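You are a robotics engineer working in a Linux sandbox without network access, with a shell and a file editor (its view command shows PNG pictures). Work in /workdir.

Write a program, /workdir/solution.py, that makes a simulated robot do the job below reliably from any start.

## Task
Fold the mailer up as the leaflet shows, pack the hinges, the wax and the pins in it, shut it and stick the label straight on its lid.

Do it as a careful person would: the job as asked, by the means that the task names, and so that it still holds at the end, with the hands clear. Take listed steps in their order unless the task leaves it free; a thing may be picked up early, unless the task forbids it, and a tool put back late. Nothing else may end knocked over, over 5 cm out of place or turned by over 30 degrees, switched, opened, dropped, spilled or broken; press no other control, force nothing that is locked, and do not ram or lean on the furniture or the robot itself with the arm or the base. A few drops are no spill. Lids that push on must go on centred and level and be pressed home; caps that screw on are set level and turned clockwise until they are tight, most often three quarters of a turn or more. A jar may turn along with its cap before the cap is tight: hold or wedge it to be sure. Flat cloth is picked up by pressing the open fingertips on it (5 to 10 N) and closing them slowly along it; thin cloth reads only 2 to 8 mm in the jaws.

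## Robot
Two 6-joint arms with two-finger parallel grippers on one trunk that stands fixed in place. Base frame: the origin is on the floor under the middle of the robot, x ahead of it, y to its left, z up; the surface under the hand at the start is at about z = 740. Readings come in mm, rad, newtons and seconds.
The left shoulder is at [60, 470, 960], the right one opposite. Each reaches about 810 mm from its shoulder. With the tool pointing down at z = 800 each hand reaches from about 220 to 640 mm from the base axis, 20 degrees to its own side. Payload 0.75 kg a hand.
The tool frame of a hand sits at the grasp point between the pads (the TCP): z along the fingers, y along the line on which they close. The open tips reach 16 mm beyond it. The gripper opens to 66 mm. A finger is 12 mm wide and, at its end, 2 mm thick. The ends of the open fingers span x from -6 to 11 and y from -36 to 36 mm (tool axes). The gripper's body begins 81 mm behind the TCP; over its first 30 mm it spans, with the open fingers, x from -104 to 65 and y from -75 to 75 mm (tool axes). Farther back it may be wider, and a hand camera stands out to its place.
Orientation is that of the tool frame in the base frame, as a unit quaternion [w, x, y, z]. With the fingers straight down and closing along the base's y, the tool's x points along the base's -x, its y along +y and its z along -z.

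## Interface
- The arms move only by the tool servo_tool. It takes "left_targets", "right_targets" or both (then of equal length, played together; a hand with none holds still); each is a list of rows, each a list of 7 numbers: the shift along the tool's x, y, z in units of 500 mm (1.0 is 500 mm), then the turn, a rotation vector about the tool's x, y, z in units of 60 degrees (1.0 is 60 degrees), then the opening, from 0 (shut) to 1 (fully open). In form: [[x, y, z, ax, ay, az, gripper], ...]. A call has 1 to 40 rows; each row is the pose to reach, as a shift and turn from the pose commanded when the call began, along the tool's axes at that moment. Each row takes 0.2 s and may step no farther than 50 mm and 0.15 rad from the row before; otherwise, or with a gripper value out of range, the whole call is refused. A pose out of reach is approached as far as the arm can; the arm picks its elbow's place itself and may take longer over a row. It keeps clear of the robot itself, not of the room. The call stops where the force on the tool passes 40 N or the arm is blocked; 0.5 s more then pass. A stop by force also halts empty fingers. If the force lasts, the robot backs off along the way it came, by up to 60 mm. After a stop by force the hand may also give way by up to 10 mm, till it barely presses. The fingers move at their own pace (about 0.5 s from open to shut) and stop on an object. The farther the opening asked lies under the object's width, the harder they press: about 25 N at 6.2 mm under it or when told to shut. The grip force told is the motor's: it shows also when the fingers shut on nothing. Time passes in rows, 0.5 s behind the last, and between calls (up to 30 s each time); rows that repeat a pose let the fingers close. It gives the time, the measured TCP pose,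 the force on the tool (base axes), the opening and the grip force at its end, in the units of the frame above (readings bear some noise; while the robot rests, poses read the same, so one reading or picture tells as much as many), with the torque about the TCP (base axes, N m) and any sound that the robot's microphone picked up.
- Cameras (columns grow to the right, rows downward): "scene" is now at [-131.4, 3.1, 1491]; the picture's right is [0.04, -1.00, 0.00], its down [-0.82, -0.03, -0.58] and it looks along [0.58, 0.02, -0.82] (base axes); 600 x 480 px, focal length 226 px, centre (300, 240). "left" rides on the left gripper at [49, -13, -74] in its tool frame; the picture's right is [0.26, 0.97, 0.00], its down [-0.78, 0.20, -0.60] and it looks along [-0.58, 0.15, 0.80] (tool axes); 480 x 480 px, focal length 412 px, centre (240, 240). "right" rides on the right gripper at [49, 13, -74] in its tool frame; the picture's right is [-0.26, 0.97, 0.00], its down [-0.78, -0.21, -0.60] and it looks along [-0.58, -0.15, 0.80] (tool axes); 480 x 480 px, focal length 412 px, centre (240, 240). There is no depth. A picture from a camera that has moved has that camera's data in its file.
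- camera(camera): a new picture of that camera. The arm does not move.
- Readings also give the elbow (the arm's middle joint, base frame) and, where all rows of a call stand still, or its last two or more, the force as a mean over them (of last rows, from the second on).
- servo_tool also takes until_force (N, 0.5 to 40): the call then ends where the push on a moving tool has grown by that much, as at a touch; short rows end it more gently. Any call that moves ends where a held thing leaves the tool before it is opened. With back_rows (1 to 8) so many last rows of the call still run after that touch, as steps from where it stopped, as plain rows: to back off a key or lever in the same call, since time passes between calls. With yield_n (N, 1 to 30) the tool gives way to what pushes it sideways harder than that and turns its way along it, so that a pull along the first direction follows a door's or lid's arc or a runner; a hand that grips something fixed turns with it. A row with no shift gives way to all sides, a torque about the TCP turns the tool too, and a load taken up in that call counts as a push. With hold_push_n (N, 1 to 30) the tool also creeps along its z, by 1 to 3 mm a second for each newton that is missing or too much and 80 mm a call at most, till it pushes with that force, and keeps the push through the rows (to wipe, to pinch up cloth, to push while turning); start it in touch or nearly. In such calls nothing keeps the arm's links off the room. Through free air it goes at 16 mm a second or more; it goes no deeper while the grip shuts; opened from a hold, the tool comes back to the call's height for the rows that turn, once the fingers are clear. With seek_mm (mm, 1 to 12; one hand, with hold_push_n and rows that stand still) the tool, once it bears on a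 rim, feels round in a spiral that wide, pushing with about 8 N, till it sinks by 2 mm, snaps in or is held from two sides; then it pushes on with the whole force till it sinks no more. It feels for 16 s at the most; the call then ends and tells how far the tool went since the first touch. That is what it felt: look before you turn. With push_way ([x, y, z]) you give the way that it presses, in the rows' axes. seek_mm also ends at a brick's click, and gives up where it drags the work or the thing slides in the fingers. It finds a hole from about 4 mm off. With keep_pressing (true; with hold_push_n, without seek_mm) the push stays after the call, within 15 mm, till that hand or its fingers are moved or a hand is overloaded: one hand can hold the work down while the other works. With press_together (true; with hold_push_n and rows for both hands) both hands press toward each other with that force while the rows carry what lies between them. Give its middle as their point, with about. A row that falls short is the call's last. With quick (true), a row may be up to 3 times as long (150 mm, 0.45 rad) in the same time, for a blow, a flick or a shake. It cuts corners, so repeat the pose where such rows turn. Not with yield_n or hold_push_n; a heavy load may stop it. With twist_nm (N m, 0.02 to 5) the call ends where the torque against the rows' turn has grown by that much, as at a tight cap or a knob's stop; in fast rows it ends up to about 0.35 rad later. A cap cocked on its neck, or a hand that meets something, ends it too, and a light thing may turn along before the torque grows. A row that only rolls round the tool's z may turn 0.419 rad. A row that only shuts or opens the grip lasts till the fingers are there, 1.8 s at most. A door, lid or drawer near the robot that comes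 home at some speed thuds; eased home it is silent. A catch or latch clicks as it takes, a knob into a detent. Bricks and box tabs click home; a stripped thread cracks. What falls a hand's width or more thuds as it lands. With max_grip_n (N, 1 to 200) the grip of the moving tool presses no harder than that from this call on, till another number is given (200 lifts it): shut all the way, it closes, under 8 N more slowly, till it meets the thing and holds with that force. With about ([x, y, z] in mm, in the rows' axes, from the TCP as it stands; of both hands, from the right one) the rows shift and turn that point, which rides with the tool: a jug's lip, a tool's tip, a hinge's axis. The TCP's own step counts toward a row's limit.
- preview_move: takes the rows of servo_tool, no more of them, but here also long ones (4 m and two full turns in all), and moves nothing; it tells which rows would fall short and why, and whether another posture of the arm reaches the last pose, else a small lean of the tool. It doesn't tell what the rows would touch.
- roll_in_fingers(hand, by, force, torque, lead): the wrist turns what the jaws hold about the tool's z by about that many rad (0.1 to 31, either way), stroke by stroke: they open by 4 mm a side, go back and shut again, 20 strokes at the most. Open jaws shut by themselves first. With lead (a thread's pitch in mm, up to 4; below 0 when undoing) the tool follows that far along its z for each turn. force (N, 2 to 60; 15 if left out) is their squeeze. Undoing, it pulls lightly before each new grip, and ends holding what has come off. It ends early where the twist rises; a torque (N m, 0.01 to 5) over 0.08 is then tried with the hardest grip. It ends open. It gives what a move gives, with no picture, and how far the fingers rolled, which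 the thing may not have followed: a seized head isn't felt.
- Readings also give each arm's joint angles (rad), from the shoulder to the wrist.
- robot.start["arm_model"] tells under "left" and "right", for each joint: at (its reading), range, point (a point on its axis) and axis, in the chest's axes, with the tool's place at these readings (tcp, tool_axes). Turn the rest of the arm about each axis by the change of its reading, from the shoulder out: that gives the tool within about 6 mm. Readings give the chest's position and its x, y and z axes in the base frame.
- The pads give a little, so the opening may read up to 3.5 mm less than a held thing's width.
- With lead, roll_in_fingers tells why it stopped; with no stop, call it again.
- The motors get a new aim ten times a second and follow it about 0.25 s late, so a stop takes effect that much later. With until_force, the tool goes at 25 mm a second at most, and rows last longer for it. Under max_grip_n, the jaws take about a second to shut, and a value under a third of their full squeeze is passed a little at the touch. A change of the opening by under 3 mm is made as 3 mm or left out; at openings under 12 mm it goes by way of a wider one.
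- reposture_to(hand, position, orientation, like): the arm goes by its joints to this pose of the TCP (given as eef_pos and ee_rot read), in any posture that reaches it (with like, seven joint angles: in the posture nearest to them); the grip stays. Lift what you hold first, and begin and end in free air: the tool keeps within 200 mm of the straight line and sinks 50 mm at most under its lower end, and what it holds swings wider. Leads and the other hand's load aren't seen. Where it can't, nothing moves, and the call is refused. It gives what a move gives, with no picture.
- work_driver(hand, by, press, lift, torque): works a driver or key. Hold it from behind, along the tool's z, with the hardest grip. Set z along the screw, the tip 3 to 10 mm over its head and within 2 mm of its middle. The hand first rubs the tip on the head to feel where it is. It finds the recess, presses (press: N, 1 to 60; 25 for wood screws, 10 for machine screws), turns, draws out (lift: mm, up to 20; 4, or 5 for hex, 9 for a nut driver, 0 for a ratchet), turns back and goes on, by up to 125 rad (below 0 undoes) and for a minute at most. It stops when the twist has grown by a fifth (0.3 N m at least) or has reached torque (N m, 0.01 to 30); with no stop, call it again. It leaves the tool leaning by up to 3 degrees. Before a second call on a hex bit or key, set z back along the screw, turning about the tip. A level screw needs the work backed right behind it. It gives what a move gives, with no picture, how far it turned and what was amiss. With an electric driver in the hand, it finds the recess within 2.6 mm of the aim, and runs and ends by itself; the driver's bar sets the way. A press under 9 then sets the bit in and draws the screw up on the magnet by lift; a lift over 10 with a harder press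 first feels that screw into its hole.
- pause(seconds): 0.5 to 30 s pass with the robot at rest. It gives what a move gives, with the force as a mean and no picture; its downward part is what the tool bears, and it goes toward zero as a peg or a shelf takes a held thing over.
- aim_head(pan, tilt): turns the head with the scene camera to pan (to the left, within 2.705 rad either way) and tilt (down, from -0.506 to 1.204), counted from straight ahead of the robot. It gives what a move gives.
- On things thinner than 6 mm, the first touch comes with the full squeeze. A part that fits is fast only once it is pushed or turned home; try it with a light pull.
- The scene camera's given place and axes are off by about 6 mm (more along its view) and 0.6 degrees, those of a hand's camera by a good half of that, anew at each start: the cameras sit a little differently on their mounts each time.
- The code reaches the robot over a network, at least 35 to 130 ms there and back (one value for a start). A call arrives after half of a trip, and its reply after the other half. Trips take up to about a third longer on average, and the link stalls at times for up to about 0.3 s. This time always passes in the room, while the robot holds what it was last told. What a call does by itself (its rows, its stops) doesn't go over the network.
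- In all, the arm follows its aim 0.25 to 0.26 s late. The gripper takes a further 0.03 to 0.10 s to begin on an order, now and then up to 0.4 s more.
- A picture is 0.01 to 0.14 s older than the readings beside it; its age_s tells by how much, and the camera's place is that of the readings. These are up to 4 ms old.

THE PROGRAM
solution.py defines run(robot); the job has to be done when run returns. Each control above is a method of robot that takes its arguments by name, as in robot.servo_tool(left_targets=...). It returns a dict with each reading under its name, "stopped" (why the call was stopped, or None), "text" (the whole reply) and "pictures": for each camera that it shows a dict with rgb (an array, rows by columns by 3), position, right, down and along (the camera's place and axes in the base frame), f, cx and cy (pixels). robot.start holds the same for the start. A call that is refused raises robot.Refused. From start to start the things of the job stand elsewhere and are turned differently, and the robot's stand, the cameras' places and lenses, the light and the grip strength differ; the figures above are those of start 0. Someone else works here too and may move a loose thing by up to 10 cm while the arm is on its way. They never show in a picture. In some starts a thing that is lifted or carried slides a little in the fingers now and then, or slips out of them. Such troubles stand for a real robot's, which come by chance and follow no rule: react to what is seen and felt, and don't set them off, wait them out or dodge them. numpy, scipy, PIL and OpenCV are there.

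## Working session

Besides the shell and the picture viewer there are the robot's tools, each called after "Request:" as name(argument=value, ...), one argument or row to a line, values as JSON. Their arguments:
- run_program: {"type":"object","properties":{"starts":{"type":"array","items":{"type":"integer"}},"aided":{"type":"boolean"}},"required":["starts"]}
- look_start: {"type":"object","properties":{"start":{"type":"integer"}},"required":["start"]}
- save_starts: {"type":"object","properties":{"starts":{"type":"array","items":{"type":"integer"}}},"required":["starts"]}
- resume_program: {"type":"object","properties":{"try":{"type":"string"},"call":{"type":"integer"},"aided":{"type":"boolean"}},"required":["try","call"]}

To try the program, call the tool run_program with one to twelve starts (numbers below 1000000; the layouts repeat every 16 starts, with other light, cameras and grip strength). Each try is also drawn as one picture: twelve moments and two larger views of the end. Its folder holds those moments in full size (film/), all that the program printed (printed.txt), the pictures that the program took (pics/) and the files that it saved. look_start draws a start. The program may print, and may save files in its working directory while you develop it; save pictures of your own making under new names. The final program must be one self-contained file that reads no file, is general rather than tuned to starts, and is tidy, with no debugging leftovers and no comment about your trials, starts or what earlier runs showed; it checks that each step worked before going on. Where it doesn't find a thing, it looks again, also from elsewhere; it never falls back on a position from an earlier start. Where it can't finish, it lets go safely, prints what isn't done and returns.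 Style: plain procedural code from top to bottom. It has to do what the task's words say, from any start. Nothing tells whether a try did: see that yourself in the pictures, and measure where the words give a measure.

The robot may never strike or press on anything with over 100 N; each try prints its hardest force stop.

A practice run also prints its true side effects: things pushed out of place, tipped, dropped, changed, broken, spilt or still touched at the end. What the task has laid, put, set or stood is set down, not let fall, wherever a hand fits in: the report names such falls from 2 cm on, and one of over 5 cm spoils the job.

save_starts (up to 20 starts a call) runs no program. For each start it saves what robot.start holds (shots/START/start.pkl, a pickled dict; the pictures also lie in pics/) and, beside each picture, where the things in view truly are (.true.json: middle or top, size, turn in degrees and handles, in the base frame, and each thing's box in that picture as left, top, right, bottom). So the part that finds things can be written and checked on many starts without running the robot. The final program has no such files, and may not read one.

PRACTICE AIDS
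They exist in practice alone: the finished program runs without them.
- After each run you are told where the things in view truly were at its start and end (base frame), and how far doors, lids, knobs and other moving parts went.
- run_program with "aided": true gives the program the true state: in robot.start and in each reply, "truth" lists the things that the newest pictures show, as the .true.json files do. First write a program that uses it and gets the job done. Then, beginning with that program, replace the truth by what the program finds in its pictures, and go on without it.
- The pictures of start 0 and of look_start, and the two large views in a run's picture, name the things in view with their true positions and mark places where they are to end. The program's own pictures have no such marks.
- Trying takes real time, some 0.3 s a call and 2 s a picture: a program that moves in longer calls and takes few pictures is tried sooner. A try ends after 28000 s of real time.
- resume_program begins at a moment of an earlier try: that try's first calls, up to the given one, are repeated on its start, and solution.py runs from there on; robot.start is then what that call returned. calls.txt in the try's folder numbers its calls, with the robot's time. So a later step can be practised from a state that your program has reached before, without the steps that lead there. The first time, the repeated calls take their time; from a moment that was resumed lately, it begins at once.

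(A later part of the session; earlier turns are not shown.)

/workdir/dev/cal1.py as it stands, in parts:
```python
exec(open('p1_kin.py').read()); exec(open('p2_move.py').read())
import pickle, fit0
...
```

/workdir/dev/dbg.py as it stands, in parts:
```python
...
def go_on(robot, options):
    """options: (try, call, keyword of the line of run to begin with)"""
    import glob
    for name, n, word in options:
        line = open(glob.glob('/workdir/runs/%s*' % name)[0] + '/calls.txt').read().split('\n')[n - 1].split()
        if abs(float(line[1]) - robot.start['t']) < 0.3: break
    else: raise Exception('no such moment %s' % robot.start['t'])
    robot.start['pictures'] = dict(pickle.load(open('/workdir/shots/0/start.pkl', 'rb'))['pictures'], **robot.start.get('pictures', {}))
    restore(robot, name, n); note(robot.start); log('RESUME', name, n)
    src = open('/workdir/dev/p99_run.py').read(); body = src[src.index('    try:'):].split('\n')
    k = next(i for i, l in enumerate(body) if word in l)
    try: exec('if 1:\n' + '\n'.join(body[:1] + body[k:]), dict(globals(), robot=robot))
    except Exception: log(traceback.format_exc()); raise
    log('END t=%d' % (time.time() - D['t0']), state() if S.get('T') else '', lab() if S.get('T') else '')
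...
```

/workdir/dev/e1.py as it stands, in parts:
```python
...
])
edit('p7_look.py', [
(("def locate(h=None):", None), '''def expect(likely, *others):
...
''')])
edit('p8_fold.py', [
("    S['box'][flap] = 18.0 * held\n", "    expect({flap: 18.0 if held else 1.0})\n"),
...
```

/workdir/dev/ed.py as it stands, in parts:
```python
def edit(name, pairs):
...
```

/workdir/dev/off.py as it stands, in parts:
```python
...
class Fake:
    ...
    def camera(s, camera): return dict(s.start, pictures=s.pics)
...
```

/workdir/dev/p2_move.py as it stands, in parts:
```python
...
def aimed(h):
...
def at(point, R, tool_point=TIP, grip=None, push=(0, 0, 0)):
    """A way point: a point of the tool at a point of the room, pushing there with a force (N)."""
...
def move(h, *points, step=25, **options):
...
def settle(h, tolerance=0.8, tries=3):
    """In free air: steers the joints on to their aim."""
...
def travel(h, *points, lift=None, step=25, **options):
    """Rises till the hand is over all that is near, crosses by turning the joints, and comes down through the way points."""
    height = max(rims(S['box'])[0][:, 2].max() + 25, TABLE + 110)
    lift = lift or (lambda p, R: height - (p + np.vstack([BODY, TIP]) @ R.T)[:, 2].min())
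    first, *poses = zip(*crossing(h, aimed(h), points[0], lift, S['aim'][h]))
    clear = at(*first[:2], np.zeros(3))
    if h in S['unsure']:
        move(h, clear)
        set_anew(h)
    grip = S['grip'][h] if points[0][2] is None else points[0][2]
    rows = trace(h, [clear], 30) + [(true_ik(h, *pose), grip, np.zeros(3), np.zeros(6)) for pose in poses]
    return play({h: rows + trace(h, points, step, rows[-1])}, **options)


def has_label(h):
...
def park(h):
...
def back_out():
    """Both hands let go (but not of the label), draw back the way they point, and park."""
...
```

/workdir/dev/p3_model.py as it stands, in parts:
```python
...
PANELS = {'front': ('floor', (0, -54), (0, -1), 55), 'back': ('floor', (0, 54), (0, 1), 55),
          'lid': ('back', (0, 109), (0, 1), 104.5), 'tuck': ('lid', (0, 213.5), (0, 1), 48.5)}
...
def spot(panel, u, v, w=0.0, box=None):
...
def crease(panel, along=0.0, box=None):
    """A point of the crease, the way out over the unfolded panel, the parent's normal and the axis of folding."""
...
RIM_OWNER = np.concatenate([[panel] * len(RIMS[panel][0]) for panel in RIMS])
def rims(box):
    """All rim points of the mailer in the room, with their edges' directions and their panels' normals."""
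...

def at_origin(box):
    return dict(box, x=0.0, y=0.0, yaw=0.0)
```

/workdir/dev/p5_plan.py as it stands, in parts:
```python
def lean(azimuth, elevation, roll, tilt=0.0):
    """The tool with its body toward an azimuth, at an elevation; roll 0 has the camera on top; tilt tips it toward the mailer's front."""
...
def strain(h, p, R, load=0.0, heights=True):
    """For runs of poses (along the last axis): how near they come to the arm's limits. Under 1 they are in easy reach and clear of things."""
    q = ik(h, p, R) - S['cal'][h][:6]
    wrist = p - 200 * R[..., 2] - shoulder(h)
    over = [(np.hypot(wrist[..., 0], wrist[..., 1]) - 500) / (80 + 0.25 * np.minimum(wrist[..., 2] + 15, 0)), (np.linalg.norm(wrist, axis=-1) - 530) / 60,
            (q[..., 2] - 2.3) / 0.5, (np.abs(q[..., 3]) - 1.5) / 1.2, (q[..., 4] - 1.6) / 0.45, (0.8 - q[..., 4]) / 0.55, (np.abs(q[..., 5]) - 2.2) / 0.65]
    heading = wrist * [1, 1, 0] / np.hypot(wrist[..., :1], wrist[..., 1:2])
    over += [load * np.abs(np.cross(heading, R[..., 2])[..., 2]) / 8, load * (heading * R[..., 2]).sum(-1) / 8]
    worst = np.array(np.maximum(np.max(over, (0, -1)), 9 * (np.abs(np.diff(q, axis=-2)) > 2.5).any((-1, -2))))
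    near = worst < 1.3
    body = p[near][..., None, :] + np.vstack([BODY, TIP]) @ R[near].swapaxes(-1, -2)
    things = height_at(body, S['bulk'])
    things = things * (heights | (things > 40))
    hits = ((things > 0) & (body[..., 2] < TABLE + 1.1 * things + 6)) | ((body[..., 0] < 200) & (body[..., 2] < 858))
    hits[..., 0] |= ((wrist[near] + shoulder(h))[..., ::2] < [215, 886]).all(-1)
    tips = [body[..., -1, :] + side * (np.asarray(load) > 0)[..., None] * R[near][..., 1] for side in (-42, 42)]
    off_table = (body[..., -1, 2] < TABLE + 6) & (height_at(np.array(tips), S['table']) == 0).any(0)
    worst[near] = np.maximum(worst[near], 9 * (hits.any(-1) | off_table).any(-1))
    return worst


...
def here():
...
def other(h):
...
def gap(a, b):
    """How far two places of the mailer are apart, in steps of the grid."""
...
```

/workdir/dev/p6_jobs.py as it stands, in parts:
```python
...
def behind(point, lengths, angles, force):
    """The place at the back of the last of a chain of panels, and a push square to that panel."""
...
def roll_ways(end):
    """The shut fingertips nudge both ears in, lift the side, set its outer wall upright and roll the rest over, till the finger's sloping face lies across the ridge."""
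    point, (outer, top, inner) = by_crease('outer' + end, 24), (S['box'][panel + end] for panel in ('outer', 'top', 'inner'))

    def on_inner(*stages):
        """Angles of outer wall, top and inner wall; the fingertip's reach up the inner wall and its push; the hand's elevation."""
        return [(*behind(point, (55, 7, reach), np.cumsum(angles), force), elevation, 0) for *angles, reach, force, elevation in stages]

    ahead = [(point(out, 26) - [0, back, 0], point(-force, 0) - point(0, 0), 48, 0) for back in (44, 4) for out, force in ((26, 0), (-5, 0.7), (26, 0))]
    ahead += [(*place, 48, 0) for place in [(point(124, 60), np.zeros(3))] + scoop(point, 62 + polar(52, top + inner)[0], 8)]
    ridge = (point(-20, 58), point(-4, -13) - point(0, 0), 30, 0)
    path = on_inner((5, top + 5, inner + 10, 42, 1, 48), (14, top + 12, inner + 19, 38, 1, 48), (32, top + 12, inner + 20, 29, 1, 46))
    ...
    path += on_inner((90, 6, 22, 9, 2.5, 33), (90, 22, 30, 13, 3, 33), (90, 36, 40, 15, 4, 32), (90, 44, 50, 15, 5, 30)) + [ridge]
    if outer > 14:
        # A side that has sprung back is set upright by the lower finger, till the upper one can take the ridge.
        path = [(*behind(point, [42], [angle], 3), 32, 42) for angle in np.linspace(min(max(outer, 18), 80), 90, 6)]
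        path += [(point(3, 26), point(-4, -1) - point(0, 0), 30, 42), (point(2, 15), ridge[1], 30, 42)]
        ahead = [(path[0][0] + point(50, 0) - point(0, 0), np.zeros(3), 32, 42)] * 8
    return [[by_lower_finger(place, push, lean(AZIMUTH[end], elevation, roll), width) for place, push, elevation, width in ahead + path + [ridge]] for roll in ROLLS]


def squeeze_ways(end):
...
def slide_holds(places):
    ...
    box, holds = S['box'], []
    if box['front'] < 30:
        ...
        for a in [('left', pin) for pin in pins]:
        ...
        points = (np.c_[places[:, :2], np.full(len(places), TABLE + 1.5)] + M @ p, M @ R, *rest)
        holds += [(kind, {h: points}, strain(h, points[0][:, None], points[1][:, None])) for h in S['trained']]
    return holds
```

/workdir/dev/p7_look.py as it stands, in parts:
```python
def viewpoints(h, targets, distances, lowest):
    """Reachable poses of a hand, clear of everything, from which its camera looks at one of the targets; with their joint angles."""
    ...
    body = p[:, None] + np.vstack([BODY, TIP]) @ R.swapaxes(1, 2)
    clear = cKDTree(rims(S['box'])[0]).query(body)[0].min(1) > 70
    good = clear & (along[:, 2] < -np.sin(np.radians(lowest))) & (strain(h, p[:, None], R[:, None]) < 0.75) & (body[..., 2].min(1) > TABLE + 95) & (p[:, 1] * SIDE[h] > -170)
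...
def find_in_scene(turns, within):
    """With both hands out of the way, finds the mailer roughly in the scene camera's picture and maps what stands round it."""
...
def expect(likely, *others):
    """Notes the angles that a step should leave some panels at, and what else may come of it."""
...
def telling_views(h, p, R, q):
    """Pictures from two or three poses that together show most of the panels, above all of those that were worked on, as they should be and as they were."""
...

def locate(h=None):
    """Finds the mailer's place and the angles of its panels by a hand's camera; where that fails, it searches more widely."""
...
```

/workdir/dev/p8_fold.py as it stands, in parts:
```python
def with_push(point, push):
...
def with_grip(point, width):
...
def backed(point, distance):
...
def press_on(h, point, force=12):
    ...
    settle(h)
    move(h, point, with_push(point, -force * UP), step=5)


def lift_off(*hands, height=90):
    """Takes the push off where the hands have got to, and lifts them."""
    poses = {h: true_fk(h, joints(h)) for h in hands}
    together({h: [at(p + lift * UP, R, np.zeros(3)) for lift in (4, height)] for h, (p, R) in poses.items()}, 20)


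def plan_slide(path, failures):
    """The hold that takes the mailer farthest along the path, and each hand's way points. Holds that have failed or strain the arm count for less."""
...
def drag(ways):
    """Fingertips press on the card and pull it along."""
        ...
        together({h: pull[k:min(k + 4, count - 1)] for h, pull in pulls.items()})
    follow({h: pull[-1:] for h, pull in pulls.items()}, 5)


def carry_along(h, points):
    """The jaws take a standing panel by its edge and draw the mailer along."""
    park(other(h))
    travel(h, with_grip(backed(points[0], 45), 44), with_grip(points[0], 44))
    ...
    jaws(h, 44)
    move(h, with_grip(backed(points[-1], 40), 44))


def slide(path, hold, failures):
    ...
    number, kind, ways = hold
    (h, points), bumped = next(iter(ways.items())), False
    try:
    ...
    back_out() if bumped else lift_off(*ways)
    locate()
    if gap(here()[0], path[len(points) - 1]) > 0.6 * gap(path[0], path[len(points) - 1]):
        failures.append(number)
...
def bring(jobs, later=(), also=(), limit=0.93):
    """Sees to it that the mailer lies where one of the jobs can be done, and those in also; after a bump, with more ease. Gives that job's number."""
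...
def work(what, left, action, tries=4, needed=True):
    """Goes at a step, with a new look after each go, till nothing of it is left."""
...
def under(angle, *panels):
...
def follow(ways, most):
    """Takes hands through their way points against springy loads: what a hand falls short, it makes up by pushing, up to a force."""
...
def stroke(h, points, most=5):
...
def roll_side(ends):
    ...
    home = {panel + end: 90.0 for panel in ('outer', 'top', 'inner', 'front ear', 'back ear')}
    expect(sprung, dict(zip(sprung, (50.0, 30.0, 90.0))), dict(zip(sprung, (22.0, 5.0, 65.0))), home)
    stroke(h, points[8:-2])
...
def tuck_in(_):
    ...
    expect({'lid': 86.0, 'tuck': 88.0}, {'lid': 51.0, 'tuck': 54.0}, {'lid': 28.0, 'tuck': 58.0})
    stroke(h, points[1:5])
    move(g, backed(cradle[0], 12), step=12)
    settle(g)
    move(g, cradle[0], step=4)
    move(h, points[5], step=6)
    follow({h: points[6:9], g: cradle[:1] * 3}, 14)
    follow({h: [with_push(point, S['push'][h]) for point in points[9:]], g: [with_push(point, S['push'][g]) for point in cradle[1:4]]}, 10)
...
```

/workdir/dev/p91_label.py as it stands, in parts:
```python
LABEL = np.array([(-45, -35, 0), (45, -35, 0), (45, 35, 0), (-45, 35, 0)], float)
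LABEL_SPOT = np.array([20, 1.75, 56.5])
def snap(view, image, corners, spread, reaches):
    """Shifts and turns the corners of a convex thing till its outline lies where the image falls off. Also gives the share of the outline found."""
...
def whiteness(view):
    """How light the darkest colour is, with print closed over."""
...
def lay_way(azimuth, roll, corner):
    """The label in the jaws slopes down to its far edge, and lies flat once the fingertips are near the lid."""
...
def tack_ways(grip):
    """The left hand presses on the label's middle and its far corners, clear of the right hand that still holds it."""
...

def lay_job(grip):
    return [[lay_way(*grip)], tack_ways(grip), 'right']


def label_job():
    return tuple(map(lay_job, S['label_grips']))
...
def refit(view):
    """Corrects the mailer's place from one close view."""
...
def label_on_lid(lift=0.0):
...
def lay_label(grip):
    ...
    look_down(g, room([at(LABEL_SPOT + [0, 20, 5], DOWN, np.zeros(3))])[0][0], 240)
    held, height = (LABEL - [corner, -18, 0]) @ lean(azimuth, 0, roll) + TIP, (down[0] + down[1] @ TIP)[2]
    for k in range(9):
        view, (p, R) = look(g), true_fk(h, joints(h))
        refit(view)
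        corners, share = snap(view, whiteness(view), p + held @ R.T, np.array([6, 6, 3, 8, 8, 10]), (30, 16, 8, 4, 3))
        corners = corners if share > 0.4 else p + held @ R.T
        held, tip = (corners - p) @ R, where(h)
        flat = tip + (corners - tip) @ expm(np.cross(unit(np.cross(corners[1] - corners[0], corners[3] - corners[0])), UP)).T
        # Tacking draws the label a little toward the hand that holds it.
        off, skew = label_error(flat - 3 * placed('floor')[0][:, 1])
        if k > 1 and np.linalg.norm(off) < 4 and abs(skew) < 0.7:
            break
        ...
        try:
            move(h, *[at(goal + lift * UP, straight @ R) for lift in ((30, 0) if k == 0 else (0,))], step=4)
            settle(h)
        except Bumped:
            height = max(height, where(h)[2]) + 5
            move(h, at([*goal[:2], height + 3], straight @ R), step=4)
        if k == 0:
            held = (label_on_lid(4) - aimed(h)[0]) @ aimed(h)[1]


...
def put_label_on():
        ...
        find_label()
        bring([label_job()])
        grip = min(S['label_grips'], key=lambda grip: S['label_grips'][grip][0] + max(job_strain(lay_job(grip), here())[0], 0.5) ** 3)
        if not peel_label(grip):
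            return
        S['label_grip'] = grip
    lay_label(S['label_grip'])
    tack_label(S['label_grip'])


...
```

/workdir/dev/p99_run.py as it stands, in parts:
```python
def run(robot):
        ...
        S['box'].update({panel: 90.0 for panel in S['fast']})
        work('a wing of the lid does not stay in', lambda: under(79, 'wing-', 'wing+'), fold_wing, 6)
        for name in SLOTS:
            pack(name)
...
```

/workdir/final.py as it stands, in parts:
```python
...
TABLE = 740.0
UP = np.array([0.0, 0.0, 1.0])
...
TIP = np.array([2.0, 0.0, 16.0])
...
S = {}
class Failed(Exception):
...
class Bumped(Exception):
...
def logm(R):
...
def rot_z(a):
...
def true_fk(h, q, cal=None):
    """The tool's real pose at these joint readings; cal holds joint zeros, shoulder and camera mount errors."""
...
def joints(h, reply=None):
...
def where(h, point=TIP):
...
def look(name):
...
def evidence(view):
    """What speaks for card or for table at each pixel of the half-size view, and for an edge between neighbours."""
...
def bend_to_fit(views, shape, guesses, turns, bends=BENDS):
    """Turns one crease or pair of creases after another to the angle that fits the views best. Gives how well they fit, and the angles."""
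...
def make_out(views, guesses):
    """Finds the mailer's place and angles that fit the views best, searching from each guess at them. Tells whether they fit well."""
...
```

View /workdir/m.png

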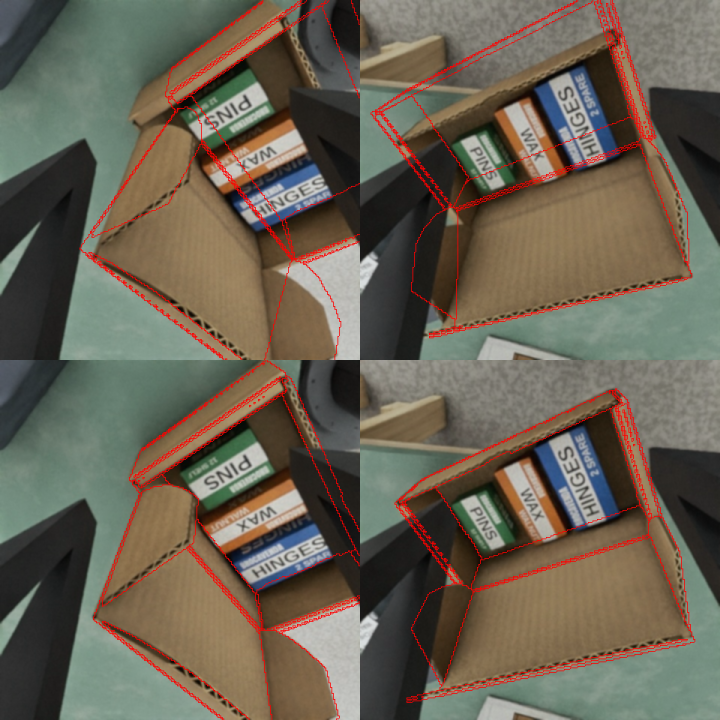

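```bash
cd /workdir; sed -n '/STICK_LABEL/,$p' runs/122_start75/log.txt | cut -c1-190 | head -40; echo; sed -n '/STICK_LABEL/,$p' runs/122_start65/log.txt | cut -c1-170 | grep -v dab | head -40
```

```text
1395  STICK_LABEL t=3732
1399   label [ 287.3 -236.6  -71.9] (array([ 0.3, -1.6]), np.float64(0.1)) 1
1399   peel (-30, -90, 35) (np.float64(1.0222266750153313), 42, 110)
1408    grip r 0.0 30.1
1419   label off [10.5 20.   0. ] -18.5 ('label', array([31.9, 16. , 95. ]), -13, 37)
1420   ! None ['right hand out of reach, approached as far as the arm can: row 9 (row 9: joint 2 at its end (1 is at the shoulder); short by 3.0 mm and 0.07 rad)']
1421   label off [3.  4.7 0. ] -5.9 ('label', array([26. ,  2.5, 85. ]), -1, 35)
1422   ! None ['right hand out of reach, approached as far as the arm can: row 1 (row 1: joint 2 at its end (1 is at the shoulder); short by 4.0 mm and 0.017 rad)']
1423   label off [2.3 4.2 0. ] -5.8 ('label', array([25.2,  1.9, 85. ]), -1, 35)
1424   ! None ['right hand out of reach, approached as far as the arm can: row 1 (row 1: joint 2 at its end (1 is at the shoulder); short by 3.0 mm and 0.017 rad)']
1425   label off [0.6 2.3 0. ] -5.6 ('label', array([22.8,  0. , 83. ]), -2, 32)
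1426   ! None ['right hand out of reach, approached as far as the arm can: row 1 (row 1: joint 2 at its end (1 is at the shoulder); short by 4.0 mm and 0.017 rad)']
1427   label off [0.2 1.5 0. ] -5.6 ('label', array([22. , -0.6, 82. ]), -2, 31)
1428   ! None ['right hand out of reach, approached as far as the arm can: row 1 (row 1: joint 2 at its end (1 is at the shoulder); short by 4.0 mm and 0.017 rad)']
1429   label off [-0.7  0.4  0. ] -5.5 ('label', array([20.6, -0.4, 81. ]), -2, 30)
1430   ! None ['right hand out of reach, approached as far as the arm can: row 1 (row 1: joint 2 at its end (1 is at the shoulder); short by 4.0 mm and 0.017 rad)']
1431   label off [-1.5 -1.1  0. ] -5.2 ('label', array([19. , -1.6, 80. ]), -2, 28)
1432   ! None ['right hand out of reach, approached as far as the arm can: row 1 (row 1: joint 2 at its end (1 is at the shoulder); short by 4.0 mm and 0.017 rad)']
1433   label off [-1.8 -1.3  0. ] -5.1 ('label', array([19.7, -2.4, 80. ]), -2, 28)
1434   ! None ['right hand out of reach, approached as far as the arm can: row 1 (row 1: joint 2 at its end (1 is at the shoulder); short by 4.0 mm and 0.017 rad)']
1435   label off [-3.1 -3.3  0. ] -5.0 ('label', array([18.1, -3.6, 78. ]), -2, 26)
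1436   ! None ['right hand out of reach, approached as far as the arm can: row 1 (row 1: joint 2 at its end (1 is at the shoulder); short by 5.0 mm and 0.017 rad)']
1436   TACK_LABEL t=3846
1436    by right 9.00
1442    tack l [19. 11. 57.] ('label', array([19.5, -3.8, 79. ]), -10, 64)
1444    tack l [-14.  25.  66.] ('label', array([15.1, -4.7, 77. ]), -2, 25)
1446    tack l [-16.  26.  55.] ('label', array([12.9, -5.1, 77. ]), 8, 44)
1448    tack l [55. 27. 67.] ('label', array([14.5, -3.9, 77. ]), -2, 25)
1450    tack l [53. 30. 55.] ('label', array([14.9, -6.1, 77. ]), -1, 24)
1452    tack l [20. 14. 64.] ('label', array([15.1, -4.7, 78. ]), 0, 32)
1454    tack l [18. 14. 54.] ('label', array([14.3, -5.3, 78. ]), 1, 31)
1456    ! None ['right hand out of reach, approached as far as the arm can: row 5 (row 5: joint 2 at its end (1 is at the shoulder); short by 5.0 mm and 0.0 rad)']
1457    tack r [ 68. -35.  94.] ('label', array([ 28.5, -23.4,  77. ]), 20, 28)
1464   snap share 0.25
1475   label off [-4.5  4.9  0. ] 1.1 ('label', array([21.6,  1.6, 91. ]), 8, 38)
1480   label off [  5.8 -10.1   0. ] 9.2 ('label', array([21.1, -2.6, 68. ]), 10, 3)
1485   label off [  7.5 -10.5   0. ] 9.3 ('label', array([20.6, -3.2, 68. ]), 10, 3)
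1490   label off [  8.4 -10.2   0. ] 9.8 ('label', array([20.2, -4.3, 68. ]), 9, 3)
1495   label off [ 8.4 -9.5  0. ] 9.9 ('label', array([19.8, -4.8, 68. ]), 9, 3)
1500   label off [ 8.8 -9.3  0. ] 10.0 ('label', array([19.5, -4.6, 68. ]), 9, 3)

1460  STICK_LABEL t=3842
1464   label [ 474.8 -253.   -87.3] (array([3.8, 3. ]), np.float64(0.7)) 7
1466   route 8 [ 455.  135. -120.]
1466   slide fingers 2 l 8/8 [ 455.  135. -120.]
1479     end [10. 21.  0.] [  2.   2. -14.] [-4.  5. 15.]
1484   seen l [-0.2  1.1  0.2] 2 (465 155 -120) front:89 back:91 lid:91 tuck:88 i-:93 w-:92 i+:85 w+:89 | tuck-5
1484   peel (-30, -90, 35) (0.8400000000000001, 28, 110)
1495    grip r 0.0 33.0
1505   snap share 0.578125
1505   label off [2.6 3.  0. ] -9.3 ('label', array([26.9,  8.4, 95. ]), -4, 36)
1510   label off [3.3 9.2 0. ] 0.7 ('label', array([23. , 13.1, 67. ]), 1, 9)
1515   label off [ 1.5 -3.9  0. ] -1.4 ('label', array([19.5,  3.1, 68. ]), 0, 11)
1520   label off [ 3.7 -2.1  0. ] -0.6 ('label', array([17.6,  6.6, 68. ]), 1, 12)
1525   label off [ 0.3 -0.7  0. ] -0.3 ('label', array([12.1,  8. , 69. ]), 2, 13)
1525   TACK_LABEL t=4031
1525    by right 0.49
1531    tack l [16. 16. 60.] ('label', array([12.2,  5.8, 68. ]), 1, 26)
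1533    tack l [-14.  28.  68.] ('label', array([12.9,  6.7, 69. ]), 1, 13)
1535    tack l [-16.  26.  56.] ('label', array([12.6,  7.2, 68. ]), 4, 19)
1537    tack l [57. 28. 66.] ('label', array([12.9,  6.7, 69. ]), 1, 13)
1539    tack l [57. 28. 56.] ('label', array([13.7,  7.2, 70. ]), -1, 33)
1541    tack l [20. 14. 67.] ('label', array([12. ,  6.2, 69. ]), 2, 13)
1543    tack l [16. 16. 59.] ('label', array([12.1,  4. , 68. ]), 1, 27)
1546    tack r [ 91. -28.  76.] ('label', array([12.8,  2.7, 59. ]), 4, 1)
1551   label off [-7.1  1.7  0. ] 3.3 ('label', array([12.8,  2.7, 56. ]), 4, 3)
1551   PRESS_LABEL t=4134
1551    by left 0.26
1611   label off [-7.   1.2  0. ] 3.8 ('label', array([13.3,  2.9, 56. ]), 4, 3)
1611  BACK_OUT t=4343
1612  END t=4348 (466 155 -120) front:89 back:91 lid:92 tuck:88 i-:93 w-:92 i+:86 w+:89 ('label', array([13.3,  2.9, 56. ]), 4, 3)
```

```bash
cd /workdir; for r in runs/119_start* runs/122_start*; do if grep -q "peel" $r/log.txt; then echo "$(basename $r) $(grep -m1 peel $r/log.txt | sed 's/np.float64//g; s/^ *[0-9]* *//' | cut -c1-44) | $(sed -n '/peel/,/TACK_LABEL/p' $r/log.txt | head -24 | grep 'label off' | sed 's/.*label off \[\(.*\)\] \(-\?[0-9.]*\) (.*\]), \(-\?[0-9]*\), \([0-9]*\))/\2(\3)/' | tr '\n' ' ') | $(tail -1 $r/log.txt | sed 's/.*array//' | cut -c1-40)"; fi; done
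```

```text
119_start44 peel (-105, 90, 35) (0.6900000000000001, 28, | -6.8(-4) -1.4(-1) -0.3(0)  | ([20.8, -1.6, 56. ]), 0, 3)
119_start45 peel (-30, -90, 35) (0.8400000000000001, 28, | -5.9(-3) -2.0(-1) -2.1(-1) -2.1(-1) -2.0(-1) -2.0(-1) -1.8(-1) -1.9(-1) -1.9(-1)  | ([ 19.1, -13.4,  55. ]), -4, 3)
119_start46 peel (-120, 90, -35) ((1.4458411143141086),  | 0.3(-3) 1.3(1) 0.4(0)  | ([20.3,  1.6, 56. ]), 1, 3)
119_start47 peel (-135, 90, -35) ((1.0109947453903165),  | -163.8(-146) 0.0(-146) -0.1(-146) 0.1(-146) 0.1(-146) 0.0(-146)  | ([-238.9, -166.2,   75. ]), -147, 0)
119_start48 peel (-105, 90, 35) ((1.0610737956945664), 2 | -0.2(2) -1.3(-1) 0.2(0)  | ([19.5, -1.6, 56. ]), 0, 3)
119_start49 peel (-30, -90, 35) (0.8400000000000001, 28, | -6.7(-4) -1.0(-1) -0.3(-1)  | ([19.8, -1.3, 56. ]), -2, 3)
119_start54 peel (-120, 90, 35) (0.74, 28, 110) | -2.4(0) -1.2(-2) -0.5(-1)  | ([17.2,  2.1, 56. ]), -1, 3)
119_start57 peel (-120, 90, 35) (0.74, 28, 110) | -4.5(-2) -0.5(-1) -0.4(-1) -0.1(0) 0.6(0)  | ([17.7, -6.2, 56. ]), 0, 3)
119_start58 peel (-45, -90, 35) (0.79, 28, 110) | -9.9(-6) -1.2(-1) -0.0(0)  | ([19.6, -3.6, 56. ]), 1, 3)
119_start59 peel (-30, -90, 35) ((1.0347064129809709), 4 | -2.9(0) -1.3(0) -1.3(0) -1.4(0) -1.4(0) -1.2(0) -1.3(0) -1.6(0) -1.4(0)  | ([ 18.6, -14.8,  55. ]), 1, 3)
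122_start61 peel (-30, -90, 35) (0.8400000000000001, 28, | 1.9(3) -2.1(-3) 0.1(0)  | ([18.6, -1.2, 56. ]), 0, 3)
122_start65 peel (-30, -90, 35) (0.8400000000000001, 28, | -9.3(-4) 0.7(1) -1.4(0) -0.6(1) -0.3(2)  | ([13.3,  2.9, 56. ]), 4, 3)
122_start66 peel (-135, 90, -35) (0.79, 28, 110) | -5.3(-7) 1.6(2) -0.1(1)  | ([18.1,  2. , 56. ]), 0, 3)
122_start67 peel (-120, 90, 35) ((0.9052195136592024), 4 | -13.4(-11) -1.3(-2) 0.5(0)  | ([18.5,  2.1, 56. ]), 0, 3)
122_start69 peel (-120, 90, -35) ((1.030822785694914), 2 | 0.4(-2) 1.7(2) 0.1(0)  | ([21.5,  1.5, 56. ]), 0, 3)
122_start71 peel (-105, 90, -35) (0.6900000000000001, 28 | 11.4(9) 1.0(1) -0.2(0)  | ([19.2,  3.2, 56. ]), 0, 3)
122_start73 peel (-135, 90, -35) ((1.1051466274573694),  | -7.1(-9) 1.7(2) 0.1(0)  | ([18.8, -0.4, 56. ]), 0, 3)
122_start74 peel (-135, 90, -35) (0.79, 28, 110) | 6.0(3) 1.2(1) -0.6(-1)  | ([19.8,  1.8, 56. ]), -1, 3)
122_start75 peel (-30, -90, 35) ((1.0222266750153313), 4 | -18.5(-13) -5.9(-1) -5.8(-1) -5.6(-2) -5.6(-2) -5.5(-2) -5.2(-2) -5.1(-2) -5.0(-2)  | ([-69.9,  67.3,  32. ]), 178, 113)
```

```bash
cd /workdir; for r in runs/122_start6[15679] runs/122_start7[134] runs/119_start49; do echo "$(basename $r) $(grep -m1 peel $r/log.txt | sed 's/np.float64//g; s/^ *[0-9]* *//' | cut -c1-22)"; sed -n '/peel/,/PRESS_LABEL/p' $r/log.txt | grep -B1 -A12 TACK_LABEL | grep "label off\|tack " | sed "s/('label', array(//; s/  */ /g; s/label off//; s/^ *[0-9]* //" | awk 'NR==1||NR==2||NR==4||NR==6||NR>=8' | tr '\n' ';' ; echo; done
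```

```text
122_start61 peel (-30, -90, 35) (0
 [-0.2 0.7 0. ] 0.1 [18.8, 3.8, 70. ]), 0, 18);tack l [19. 13. 56.] [19.1, 1. , 71. ]), 0, 41);tack l [-15. 27. 56.] [19. , 2.4, 69. ]), 5, 24);tack l [55. 27. 56.] [19.5, 4.5, 73. ]), -5, 40);tack l [19. 13. 55.] [19.6, 3.1, 71. ]), 0, 39);tack r [ 94. -35. 79.] [18.6, -1.2, 64. ]), 0, 11); [-1. -3. 0.] 0.2 [19.3, -1.9, 56. ]), 0, 3);
122_start65 peel (-30, -90, 35) (0
 [ 0.3 -0.7 0. ] -0.3 [12.1, 8. , 69. ]), 2, 13);tack l [16. 16. 60.] [12.2, 5.8, 68. ]), 1, 26);tack l [-16. 26. 56.] [12.6, 7.2, 68. ]), 4, 19);tack l [57. 28. 56.] [13.7, 7.2, 70. ]), -1, 33);tack l [16. 16. 59.] [12.1, 4. , 68. ]), 1, 27);tack r [ 91. -28. 76.] [12.8, 2.7, 59. ]), 4, 1); [-7.1 1.7 0. ] 3.3 [12.8, 2.7, 56. ]), 4, 3);
122_start66 peel (-135, 90, -35) (
 [-0.1 -0.6 0. ] -0.1 [21.3, 2. , 67. ]), 1, 13);tack l [20. 13. 58.] [19.2, 3. , 66. ]), 0, 22);tack l [54. 28. 56.] [20. , 3.6, 66. ]), -1, 17);tack l [-17. 27. 56.] [19.4, 4.4, 67. ]), 2, 25);tack l [21. 12. 59.] [18.6, 3.8, 66. ]), -1, 13);tack r [-44. -45. 81.] [18.5, 2.3, 60. ]), 0, 4); [-2.1 2. 0. ] -0.5 [18.5, 2.3, 56. ]), 0, 3);
122_start67 peel (-120, 90, 35) ((
 [-0.5 -0.3 0. ] 0.5 [19.1, 3.8, 66. ]), 0, 6);tack l [20. 12. 57.] [18.9, 2.4, 64. ]), -1, 9);tack l [-15. 25. 56.] [18.3, 3.2, 64. ]), 0, 6);tack l [56. 27. 57.] [18.3, 3.2, 64. ]), -1, 13);tack l [20. 13. 56.] [17.5, 2.6, 64. ]), 0, 8);tack r [ 44. -56. 79.] [18.1, 1.8, 59. ]), 0, 2); [-1.7 1. 0. ] 0.3 [18.4, 1.5, 56. ]), 1, 3);
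122_start69 peel (-120, 90, -35) (
 [0.7 0.5 0. ] 0.1 [21.5, 3.7, 65. ]), 0, 7);tack l [18. 16. 56.] [21.5, 3.7, 64. ]), 0, 13);tack l [55. 28. 57.] [21.1, 3.3, 64. ]), 0, 9);tack l [-15. 29. 57.] [21.1, 3.3, 64. ]), 0, 12);tack l [21. 15. 56.] [21.9, 2.6, 64. ]), 0, 10);tack r [-41. -54. 77.] [21.9, 2.6, 60. ]), 0, 5); [1.2 0.7 0. ] 0.5 [20.8, 2.2, 56. ]), 0, 3);
122_start71 peel (-105, 90, -35) (
 [ 0.7 -0.2 0. ] -0.2 [21.3, 3. , 65. ]), 0, 6);tack l [18. 14. 56.] [20.7, 3.8, 64. ]), 1, 8);tack l [55. 28. 56.] [20.3, 3.6, 64. ]), 0, 5);tack l [-17. 28. 57.] [19.6, 4.3, 63. ]), 1, 10);tack l [20. 13. 56.] [19.6, 4.3, 63. ]), 0, 6);tack r [-34. -56. 78.] [18.9, 3.7, 58. ]), 0, 3); [-0.8 2.6 0. ] -0.5 [18.9, 3.7, 56. ]), 0, 3);
122_start73 peel (-135, 90, -35) (
 [-1.4 0.6 0. ] 0.1 [19.3, 3.8, 67. ]), 0, 12);tack l [20. 14. 58.] [18.5, 3.2, 67. ]), 0, 26);tack l [54. 26. 56.] [18.5, 3.2, 67. ]), -2, 23);tack l [-16. 28. 56.] [18.7, 4.6, 69. ]), 2, 30);tack l [21. 15. 56.] [19.8, 1.6, 69. ]), 0, 32);tack r [-44. -46. 78.] [18.8, -0.4, 62. ]), 0, 8); [-1.4 -1.1 0. ] -0.1 [18.8, -0.4, 56. ]), 0, 3);
122_start74 peel (-135, 90, -35) (
 [-0.2 -0.6 0. ] -0.6 [20.5, 1.5, 66. ]), -1, 8);tack l [19. 15. 57.] [20.5, 1.5, 66. ]), 0, 15);tack l [55. 27. 57.] [20.9, 2.9, 65. ]), -1, 9);tack l [-16. 26. 57.] [20.9, 2.9, 65. ]), 0, 20);tack l [19. 11. 57.] [20.4, 2.7, 64. ]), -1, 8);tack r [-50. -40. 77.] [20.9, 2. , 60. ]), -1, 0); [0.1 1.7 0. ] -1.3 [20.9, 2. , 57. ]), -1, 3);
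119_start49 peel (-30, -90, 35) (0
 [0.9 0.6 0. ] -0.3 [20.2, 0.9, 68. ]), -1, 12);tack l [19. 14. 56.] [21. , 0.3, 68. ]), -2, 26);tack l [-16. 27. 56.] [19.6, 0.1, 68. ]), 1, 16);tack l [55. 26. 56.] [20.5, 1.3, 68. ]), -2, 29);tack l [19. 14. 56.] [19.9, 0.6, 67. ]), -1, 26);tack r [ 95. -32. 78.] [19.8, -1.3, 62. ]), -2, 10); [-0.5 -3. 0. ] -1.0 [19.2, -2.1, 56. ]), -2, 3);
```

```bash
cd /workdir/dev; mkdir -p bak122; cp p*.py bak122/; python - <<'EOF'
from ed import edit
edit('p8_fold.py', [
("""    move(h, point, with_push(point, -force * UP), step=5)

""", """    move(h, point, with_push(point, -force * UP), step=5)
    # The joints' friction adds to the force that is read, and too high a reading would stop the other hand's work.
    share = max(1 - (S['reply'][h + '_force'][2] - force - 5) / force, 0.5)
    if share < 0.9:
        S['push'][h], S['bent'][h] = share * S['push'][h], share * S['bent'][h]
        move(h, with_push(point, S['push'][h]))

"""),
(("def lift_off(", "def plan_slide"), '''def lift_off(h, height=90, aside=np.zeros(3)):
    """Takes the push off where the hand has got to, and lifts it."""
    p, R = true_fk(h, joints(h))
    move(h, *[at(p + shift, R, np.zeros(3)) for shift in [4 * UP] + [8 * UP + aside] * int(aside.any()) + [height * UP + aside]], step=20)


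'''),
("""    follow({h: pull[-1:] for h, pull in pulls.items()}, 5)
""", """    follow({h: pull[-1:] for h, pull in pulls.items()}, 5)
    # A fingertip may have slipped into a slit and would lift the card, so the hands leave backward, one by one.
    backs = {h: way[0][0] - way[-1][0] for h, way in ways.items()}
    for h in sorted(ways, key=lambda hand: backs[hand] @ crease('front')[1]):
        lift_off(h, aside=12 * backs[h] / max(np.linalg.norm(backs[h]), 20))
"""),
("""    move(h, with_grip(backed(points[-1], 40), 44))
""", """    move(h, with_grip(backed(points[-1], 40), 44))
    lift_off(h)
"""),
(("    (h, points), bumped = next", "    locate()\n    if gap"), """    h, points = next(iter(ways.items()))
    try:
        carry_along(h, points) if kind == 'jaws' else drag(ways)
        S['box'].update(zip(('x', 'y', 'yaw'), path[len(points) - 1]))
    except Bumped:
        p, R = true_fk(h, joints(h))
        S['box'].update(zip(('x', 'y', 'yaw'), path[np.argmin([np.linalg.norm(p - p1) + 100 * np.linalg.norm(logm(R.T @ R1)) for p1, R1, *_ in points])]))
        back_out()
"""),
("expect(sprung, dict(zip(sprung, (50.0, 30.0, 90.0))), dict(zip(sprung, (22.0, 5.0, 65.0))), home)",
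 "expect(sprung, *[dict(zip(sprung, angles)) for angles in ((50.0, 30.0, 90.0), (22.0, 5.0, 65.0), (45.0, 0.0, 20.0))], home)"),
("""    stroke(h, points[1:5])
    move(g, backed(cradle[0], 12), step=12)
""", """    stroke(h, points[1:5])
    half_shut = dict(S['box'], lid=47.0, tuck=68.0)
    if bend_to_fit([evidence(look(g))], half_shut, [half_shut], range(-50, 6, 5), [{'lid': 1}])[1]['lid'] < 25:
        raise Bumped('the lid has slipped from the fingertips')
    move(g, backed(cradle[0], 12), step=12)
"""),
])
edit('p6_jobs.py', [
("""    if outer > 14:
        # A side that has sprung back is set upright by the lower finger, till the upper one can take the ridge.
        path = [(*behind(point, [42], [angle], 3), 32, 42) for angle in np.linspace(min(max(outer, 18), 80), 90, 6)]
        path += [(point(3, 26), point(-4, -1) - point(0, 0), 30, 42), (point(2, 15), ridge[1], 30, 42)]
        ahead = [(path[0][0] + point(50, 0) - point(0, 0), np.zeros(3), 32, 42)] * 8
""", """    if outer > 14:
        path = path[3 + np.searchsorted((24, 36, 56, 78), outer):]
        if top + inner > 55:
            # A side that was rolled and has sprung back is set upright by the lower finger, till the upper one can take the ridge.
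            path = [(*behind(point, [42], [angle], 3), 32, 42) for angle in np.linspace(min(max(outer, 18), 80), 90, 6)]
            path += [(point(3, 26), point(-4, -1) - point(0, 0), 30, 42), (point(2, 15), ridge[1], 30, 42)]
        ahead = [(path[0][0] + point(50, 0) - point(0, 0), np.zeros(3), *path[0][2:])] * 8
"""),
("for h in S['trained']]\n    return holds", "for h in S['trained'] if not has_label(h)]\n    return holds"),
])
edit('p5_plan.py', [("(q[..., 2] - 2.3) / 0.5,", "(q[..., 1] - 1) / 0.21, (q[..., 2] - 2.3) / 0.5,")])
edit('p3_model.py', [("def at_origin(box):", '''def card_points():
    """The mailer's rim points, as it should be now and as it was last seen."""
    return np.vstack([rims(box)[0] for box in (S['box'], dict(S['box'], **S['seen']))])


def at_origin(box):''')])
edit('p2_move.py', [("height = max(rims(S['box'])[0][:, 2].max() + 25, TABLE + 110)", "height = max(card_points()[:, 2].max() + 25, TABLE + 110)")])
edit('p7_look.py', [
("clear = cKDTree(rims(S['box'])[0]).query(body)", "clear = cKDTree(card_points()).query(body)"),
(("def locate(", None), '''def locate():
    """Finds the mailer's place and the angles of its panels by a hand's camera. If it has strayed far, it looks at it anew there; if it fails, it searches more widely."""
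    turns = 40
    for _ in range(6):
        box, points, before = S['box'], rims(S['box'])[0], here()[0]
        middles = [(points[RIM_OWNER == panel].mean(0) + points.mean(0)) / 2 for panel in PANELS if box[panel] != S['seen'][panel]]
        choices = {hand: viewpoints(hand, [spot('floor', 0, 15), points.mean(0)] + middles, (290, 400), 50) for hand in S['trained'] if not has_label(hand)}
        h = max(choices, key=lambda hand: len(choices[hand][0]))
        park(other(h))
        guesses = [dict(box, **angles) for angles in [{}] + S['outcomes'] + [S['seen']]]
        if not len(choices[h][0]) or not make_out(telling_views(h, *(values[:120] for values in choices[h])), guesses):
            find_in_scene(turns, 250)
            turns = 180
        elif gap(here()[0], before) > 3:
            S['outcomes'].append({panel: box[panel] for panel in PANELS})
        else:
            S['seen'], S['outcomes'] = {panel: S['box'][panel] for panel in PANELS}, []
            return
    raise Failed('the mailer cannot be seen well enough')
''')])
edit('p99_run.py', [("""        work('a wing of the lid does not stay in', lambda: under(79, 'wing-', 'wing+'), fold_wing, 6)
""", """        work('a wing of the lid stands out', lambda: under(88, 'wing-', 'wing+'), fold_wing, 5, needed=False)
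        work('a wing of the lid does not stay in', lambda: under(84, 'wing-', 'wing+'), fold_wing)
""")])
edit('p91_label.py', [
("""def lay_job(grip):
    return [[lay_way(*grip)], tack_ways(grip), 'right']
""", '''def lay_job(grip):
    """The label may sit askew in the jaws, so the hand needs leeway to turn about it."""
    above, (p, R, *rest) = lay_way(*grip)
    return [[[above] + [(LABEL_SPOT + M @ (p - LABEL_SPOT), M @ R, *rest) for M in rot_z(np.radians([-11, 11]))]], tack_ways(grip), 'right']
'''),
(("    for k in range(9):\n        view, (p, R) = look(g)", "        flat = tip +"), """    for k in range(9):
        view, (p, R), tip = look(g), true_fk(h, joints(h)), where(h)
        refit(view)
        corners = p + held @ R.T
        if k:
            corners[:, 2] = np.interp(LABEL[:, 1], (-35, 35), (1.3 * tip[2] - 0.3 * lid, lid))
        found, share = snap(view, whiteness(view), corners, np.array([6, 6, 2, 4, 3, 10] if k else [6, 6, 3, 8, 8, 10]), (30, 16, 8, 4, 3))
        corners = found if share > 0.4 else corners
        held = (corners - p) @ R
"""),
("""    held, height = (LABEL - [corner, -18, 0]) @ lean(azimuth, 0, roll) + TIP, (down[0] + down[1] @ TIP)[2]
""", """    held, height, lid = (LABEL - [corner, -18, 0]) @ lean(azimuth, 0, roll) + TIP, (down[0] + down[1] @ TIP)[2], label_on_lid()[0, 2]
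"""),
("""            move(h, *[at(goal + lift * UP, straight @ R) for lift in ((30, 0) if k == 0 else (0,))], step=4)
            settle(h)
        except Bumped:
""", """            move(h, *[at(goal + lift * UP, straight @ R) for lift in ((30, 0) if k == 0 else (0,))], step=4)
            settle(h)
        except Bumped:
"""),
("""            held = (label_on_lid(4) - aimed(h)[0]) @ aimed(h)[1]
""", """            held = (label_on_lid() - aimed(h)[0]) @ aimed(h)[1]
        elif where(h)[2] > height + 9:
            raise Bumped('the hand does not get down to the lid')
"""),
("        bring([label_job()])\n", "        bring([label_job()], limit=0.75)\n"),
("""        S['label_grip'] = grip
    lay_label""", """        S['label_grip'] = grip
    else:
        bring([lay_job(S['label_grip'])])
    lay_label"""),
])
EOF
grep -n "locate(h\|locate('\|lift_off(\*\|lift_off(.*, .*)" p*.py; cat p90_pack.py
```

```text
p8_fold.py:28:def lift_off(h, height=90, aside=np.zeros(3)):
p8_fold.py:59:        lift_off(h, aside=12 * backs[h] / max(np.linalg.norm(backs[h]), 20))
p8_fold.py:175:    lift_off(h, height=60)
p8_fold.py:289:    lift_off(g, height=15)
p8_fold.py:299:    lift_off(g, height=60)
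p8_fold.py:300:    lift_off(h, height=40)
p90_pack.py:161:            locate('left')


SLOTS = {'wax': 0, 'hinges': -45, 'pins': 46}


def item_searches(name):
    """Where to look for a small box: where it was last, where the scene camera shows its colour, in the mailer, then all over."""
    if name in S['items']:
        yield S['items'][name][0][:2]
    for h in HANDS:
        park(h)
    yield from item_spots(look('scene'), name)
    yield here()[0, :2]
    yield from (np.array([x, y]) for y in (430, 580, 280, 130) for x in (320, 450, 580))


def find_item(name):
    """Finds a small box by the left hand's camera from straight above it."""
    park('right')
    for target in item_searches(name):
        for _ in range(3):
            item, miss = item_in(look_down('left', np.r_[target, TABLE + 20], 260), name)
            if item is None:
                break
            if miss < 3.2 + 3 * in_mailer(item) and np.linalg.norm(item[0][:2] - target) < 45:
                S['items'][name] = item
                return item
            target = item[0][:2]
    raise Failed('the %s cannot be found' % name)


def grasp_at(place, size, R):
    """The fingertips round a small box, with the tool turned by R in the box's own frame."""
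    return at([*place[:2], TABLE + place[3] + size[2] - 12], rot_z(place[2]) @ R, grip=(size[1] + 18) / 66)


def ease(*points):
    return max(strain('left', np.array([p, p + 70 * UP]), np.array([R, R]), heights=False) for p, R, *_ in points)


def low_over(size):
    """A rule for travel that carries a small box no higher than the things on the way ask for."""
    heights, points = S['heights'].copy(), rims(S['box'])[0]
    column, row = np.round(cells(points)).astype(int).T
    np.maximum.at(heights, (row, column), points[:, 2] - TABLE)
    heights = cv2.dilate(np.maximum(heights, 26), disk(10))
    parts = np.vstack([BODY, [(x, y, 30 + size[2] - 26) for x in (-40, 0, 40) for y in (-20, 20)]])
    return lambda p, R: (TABLE + 16 + height_at(p + parts @ R.T, heights) - (p + parts @ R.T)[:, 2]).max()


def lowest_stops(size, grasp, target):
    """Stops on the way to a slot that keep a small box low, and their price: it goes round the raised lid, not over it, and comes in over the front wall."""
    u, v, _ = placed('floor')[0].T
    slot, lift = in_box_frame(target[0] + target[1] @ TIP)[0], low_over(size)
    starts = [grasp, shifted(grasp, 40 * UP + 110 * unit((shoulder('left') - grasp[0]) * [1, 1, 0]))]
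    fronts = [shifted(target, 68 * UP - back * v) for back in (120, 90, 60, 0)]
    corners = [shifted(target, (side - slot) * u + along * v + 40 * UP) for side in (-230, -170, 170, 230) for along in (-120, -50, 20, 90)]
    points, last = starts + corners + fronts, len(starts + corners)

    @lru_cache(None)
    def price(a, b):
        p, R, _ = crossing('left', points[a], points[b], lift)
        return (np.maximum(p[:, 2] - target[0][2], 45) ** 3).sum() * (1 + 99 * (strain('left', p, R, heights=False) > 1))

    ways = [first + corner + [front] for first in ([0], [0, 1]) for corner in [[]] + [[k] for k in range(2, last)] for front in range(last, len(points))]
    total, way = min((sum(map(price, way, way[1:])), way) for way in ways)
    return total, [points[k] for k in way[1:]]


def shift_item(name, item, grasp, stops, target):
    """Takes a small box by some stops to a way point, and tells whether it set it down there. Where it has been moved or is lost, the hand just rises."""
    h, size = 'left', item[1]

    def held():
        return abs(S['reply'][h + '_gripper_width'] - size[1]) < 6

    travel(h, shifted(grasp, 45 * UP))
    settle(h)
    view, top = look(h), item_corners(*item)[:4]
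    inside = project(view, np.vstack([top.mean(0), 0.6 * top.mean(0) + 0.4 * top]))
    if np.nanmean(sample(item_mask(view, name, 50).astype(np.float32), inside)) < 0.7:
        return False
    move(h, grasp, step=10)
    settle(h)
    jaws(h, 0, 18)
    for stop in stops:
        if held():
            travel(h, with_grip(stop, 0), lift=low_over(size))
    for height, step in ((stops[-1][0][2] - target[0][2], 20), (28, 9), (0, 7)):
        settle(h)
        if held():
            move(h, with_grip(shifted(target, height * UP), 0), step=step)
    set_down, S['items'][name] = held(), (np.r_[where(h)[:2], item[0][2] + np.arctan2(*(aimed(h)[1] @ grasp[1].T)[1::-1, 0]), 0], size)
    jaws(h, size[1] + 5)
    move(h, at(where(h) + 75 * UP, aimed(h)[1]), step=10)
    return set_down


def draw_nearer(item):
    """Presses the fingertips on a small box that cannot be taken where it lies, and drags it toward the middle of the hand's reach."""
    top = item_corners(*item)[:4].mean(0)
    x, y, _ = shoulder('left') - top
    R = lean(np.degrees(np.arctan2(y, x)), np.interp(np.hypot(x, y), (400, 620), (85, 52)), 180)
    drag({'left': [at(top + k * np.sign(np.hypot(x, y) - 400) * unit([x, y, 0]), R, np.array([6.0, 0, 16]), 0) for k in range(0, 91, 15)]})
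    lift_off('left')


def set_aside(name, item):
    """Sets a small box down on a free spot at the left, if there is one."""
    for h in HANDS:
        park(h)
    map_things(look('scene'))
    reach, (place, size) = np.hypot(MAP_X - 60, MAP_Y - 470), item
    free = (cv2.erode(S['free'] * S['table'], disk(15)) > 0) & (reach > 270) & (reach < 520) & (MAP_Y > 480)
    if free.any():
        k = np.where(free, np.minimum(MAP_Y, 640) - 0.4 * np.abs(MAP_X - 400), -np.inf).argmax()
        turns = [(rot_z(half) @ turn([0, 1, 0], pitch) @ DOWN, abs(pitch) / 100) for half in (0, np.pi) for pitch in (0, -15, 15, -30, 30)]
        R, _ = min(turns, key=lambda option: max(ease(grasp_at(place, size, option[0])), 0.5) + option[1])
        targets = [(grasp_at((MAP_X.flat[k], MAP_Y.flat[k], yaw, 0), size, R), abs(np.sin(yaw)) / 2) for yaw in np.radians(range(0, 360, 15))]
        target, _ = min(targets, key=lambda option: max(ease(option[0]), 0.6) + option[1] + 9 * (ease(option[0]) > 0.95))
        if ease(grasp_at(place, size, R), target) < 1:
            shift_item(name, item, grasp_at(place, size, R), [shifted(target, 40 * UP)], target)
        elif not in_mailer(item):
            draw_nearer(item)


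def clear_table():
    """Sets the small boxes that lie near the blank farther left, so that it has room to turn."""
    for name in ITEMS:
        find_item(name)
    for name in sorted(ITEMS, key=lambda name: -S['items'][name][0][1]):
        for _ in range(3):
            if S['items'][name][0][1] < 470:
                set_aside(name, S['items'][name])
                find_item(name)


def slot_ways(name, size):
    """A small box in the jaws, set down across the mailer's floor."""
    return [[at([SLOTS[name], 2, size[2] - 10], lean(-90, elevation, roll), grip=0)] for elevation, roll in ((90, 0), (80, 0), (70, 0), (70, 180))]


def pack_job():
    """The left hand reaches all slots, and the air before the front wall."""
    return [[sum(ways, [shifted(ways[0][0], [0, -120, 70])]) for ways in zip(*[slot_ways(name, ITEMS[name]) for name in SLOTS])], 'left']


def packed(name):
    corners = in_box_frame(item_corners(*S['items'][name]))
    return abs(corners[:, 0].mean() - SLOTS[name]) < 10 and np.abs(corners[:, 1]).max() < 55


def pack(name):
    """Puts a small box into its slot, and looks whether it lies there. One that has slipped from the fingers is taken up again."""
    set_down = False
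    for tries in range(8):
        place, size = item = find_item(name)
        if packed(name) and (set_down or tries > 5):
            return
        if tries:
            locate('left')
        bring([pack_job()], [tuck_job(), shut_job(), label_job()])
        pairs = [(grasp_at(place, size, rot_z(half) @ way[0][1]), room(way)[0]) for way in slot_ways(name, size) for half in (-np.pi / 2, np.pi / 2)]
        pairs = [pair for pair in pairs if ease(*pair) < 0.85] or [min(pairs, key=lambda pair: ease(*pair))]
        plans = [(ease(*pair), [shifted(pair[1], 30 * UP)]) if in_mailer(item) else lowest_stops(size, *pair) for pair in pairs]
        (grasp, target), (_, stops) = min(zip(pairs, plans), key=lambda option: option[1][0] * (1 + max(ease(*option[0]), 0.5)))
        try:
            park('right')
            set_down = shift_item(name, item, grasp, stops, target) if ease(grasp) < 1 else set_aside(name, item)
        except (Bumped, S['robot'].Refused):
            set_down = False
            back_out()
    raise Failed('the %s could not be packed' % name)
```

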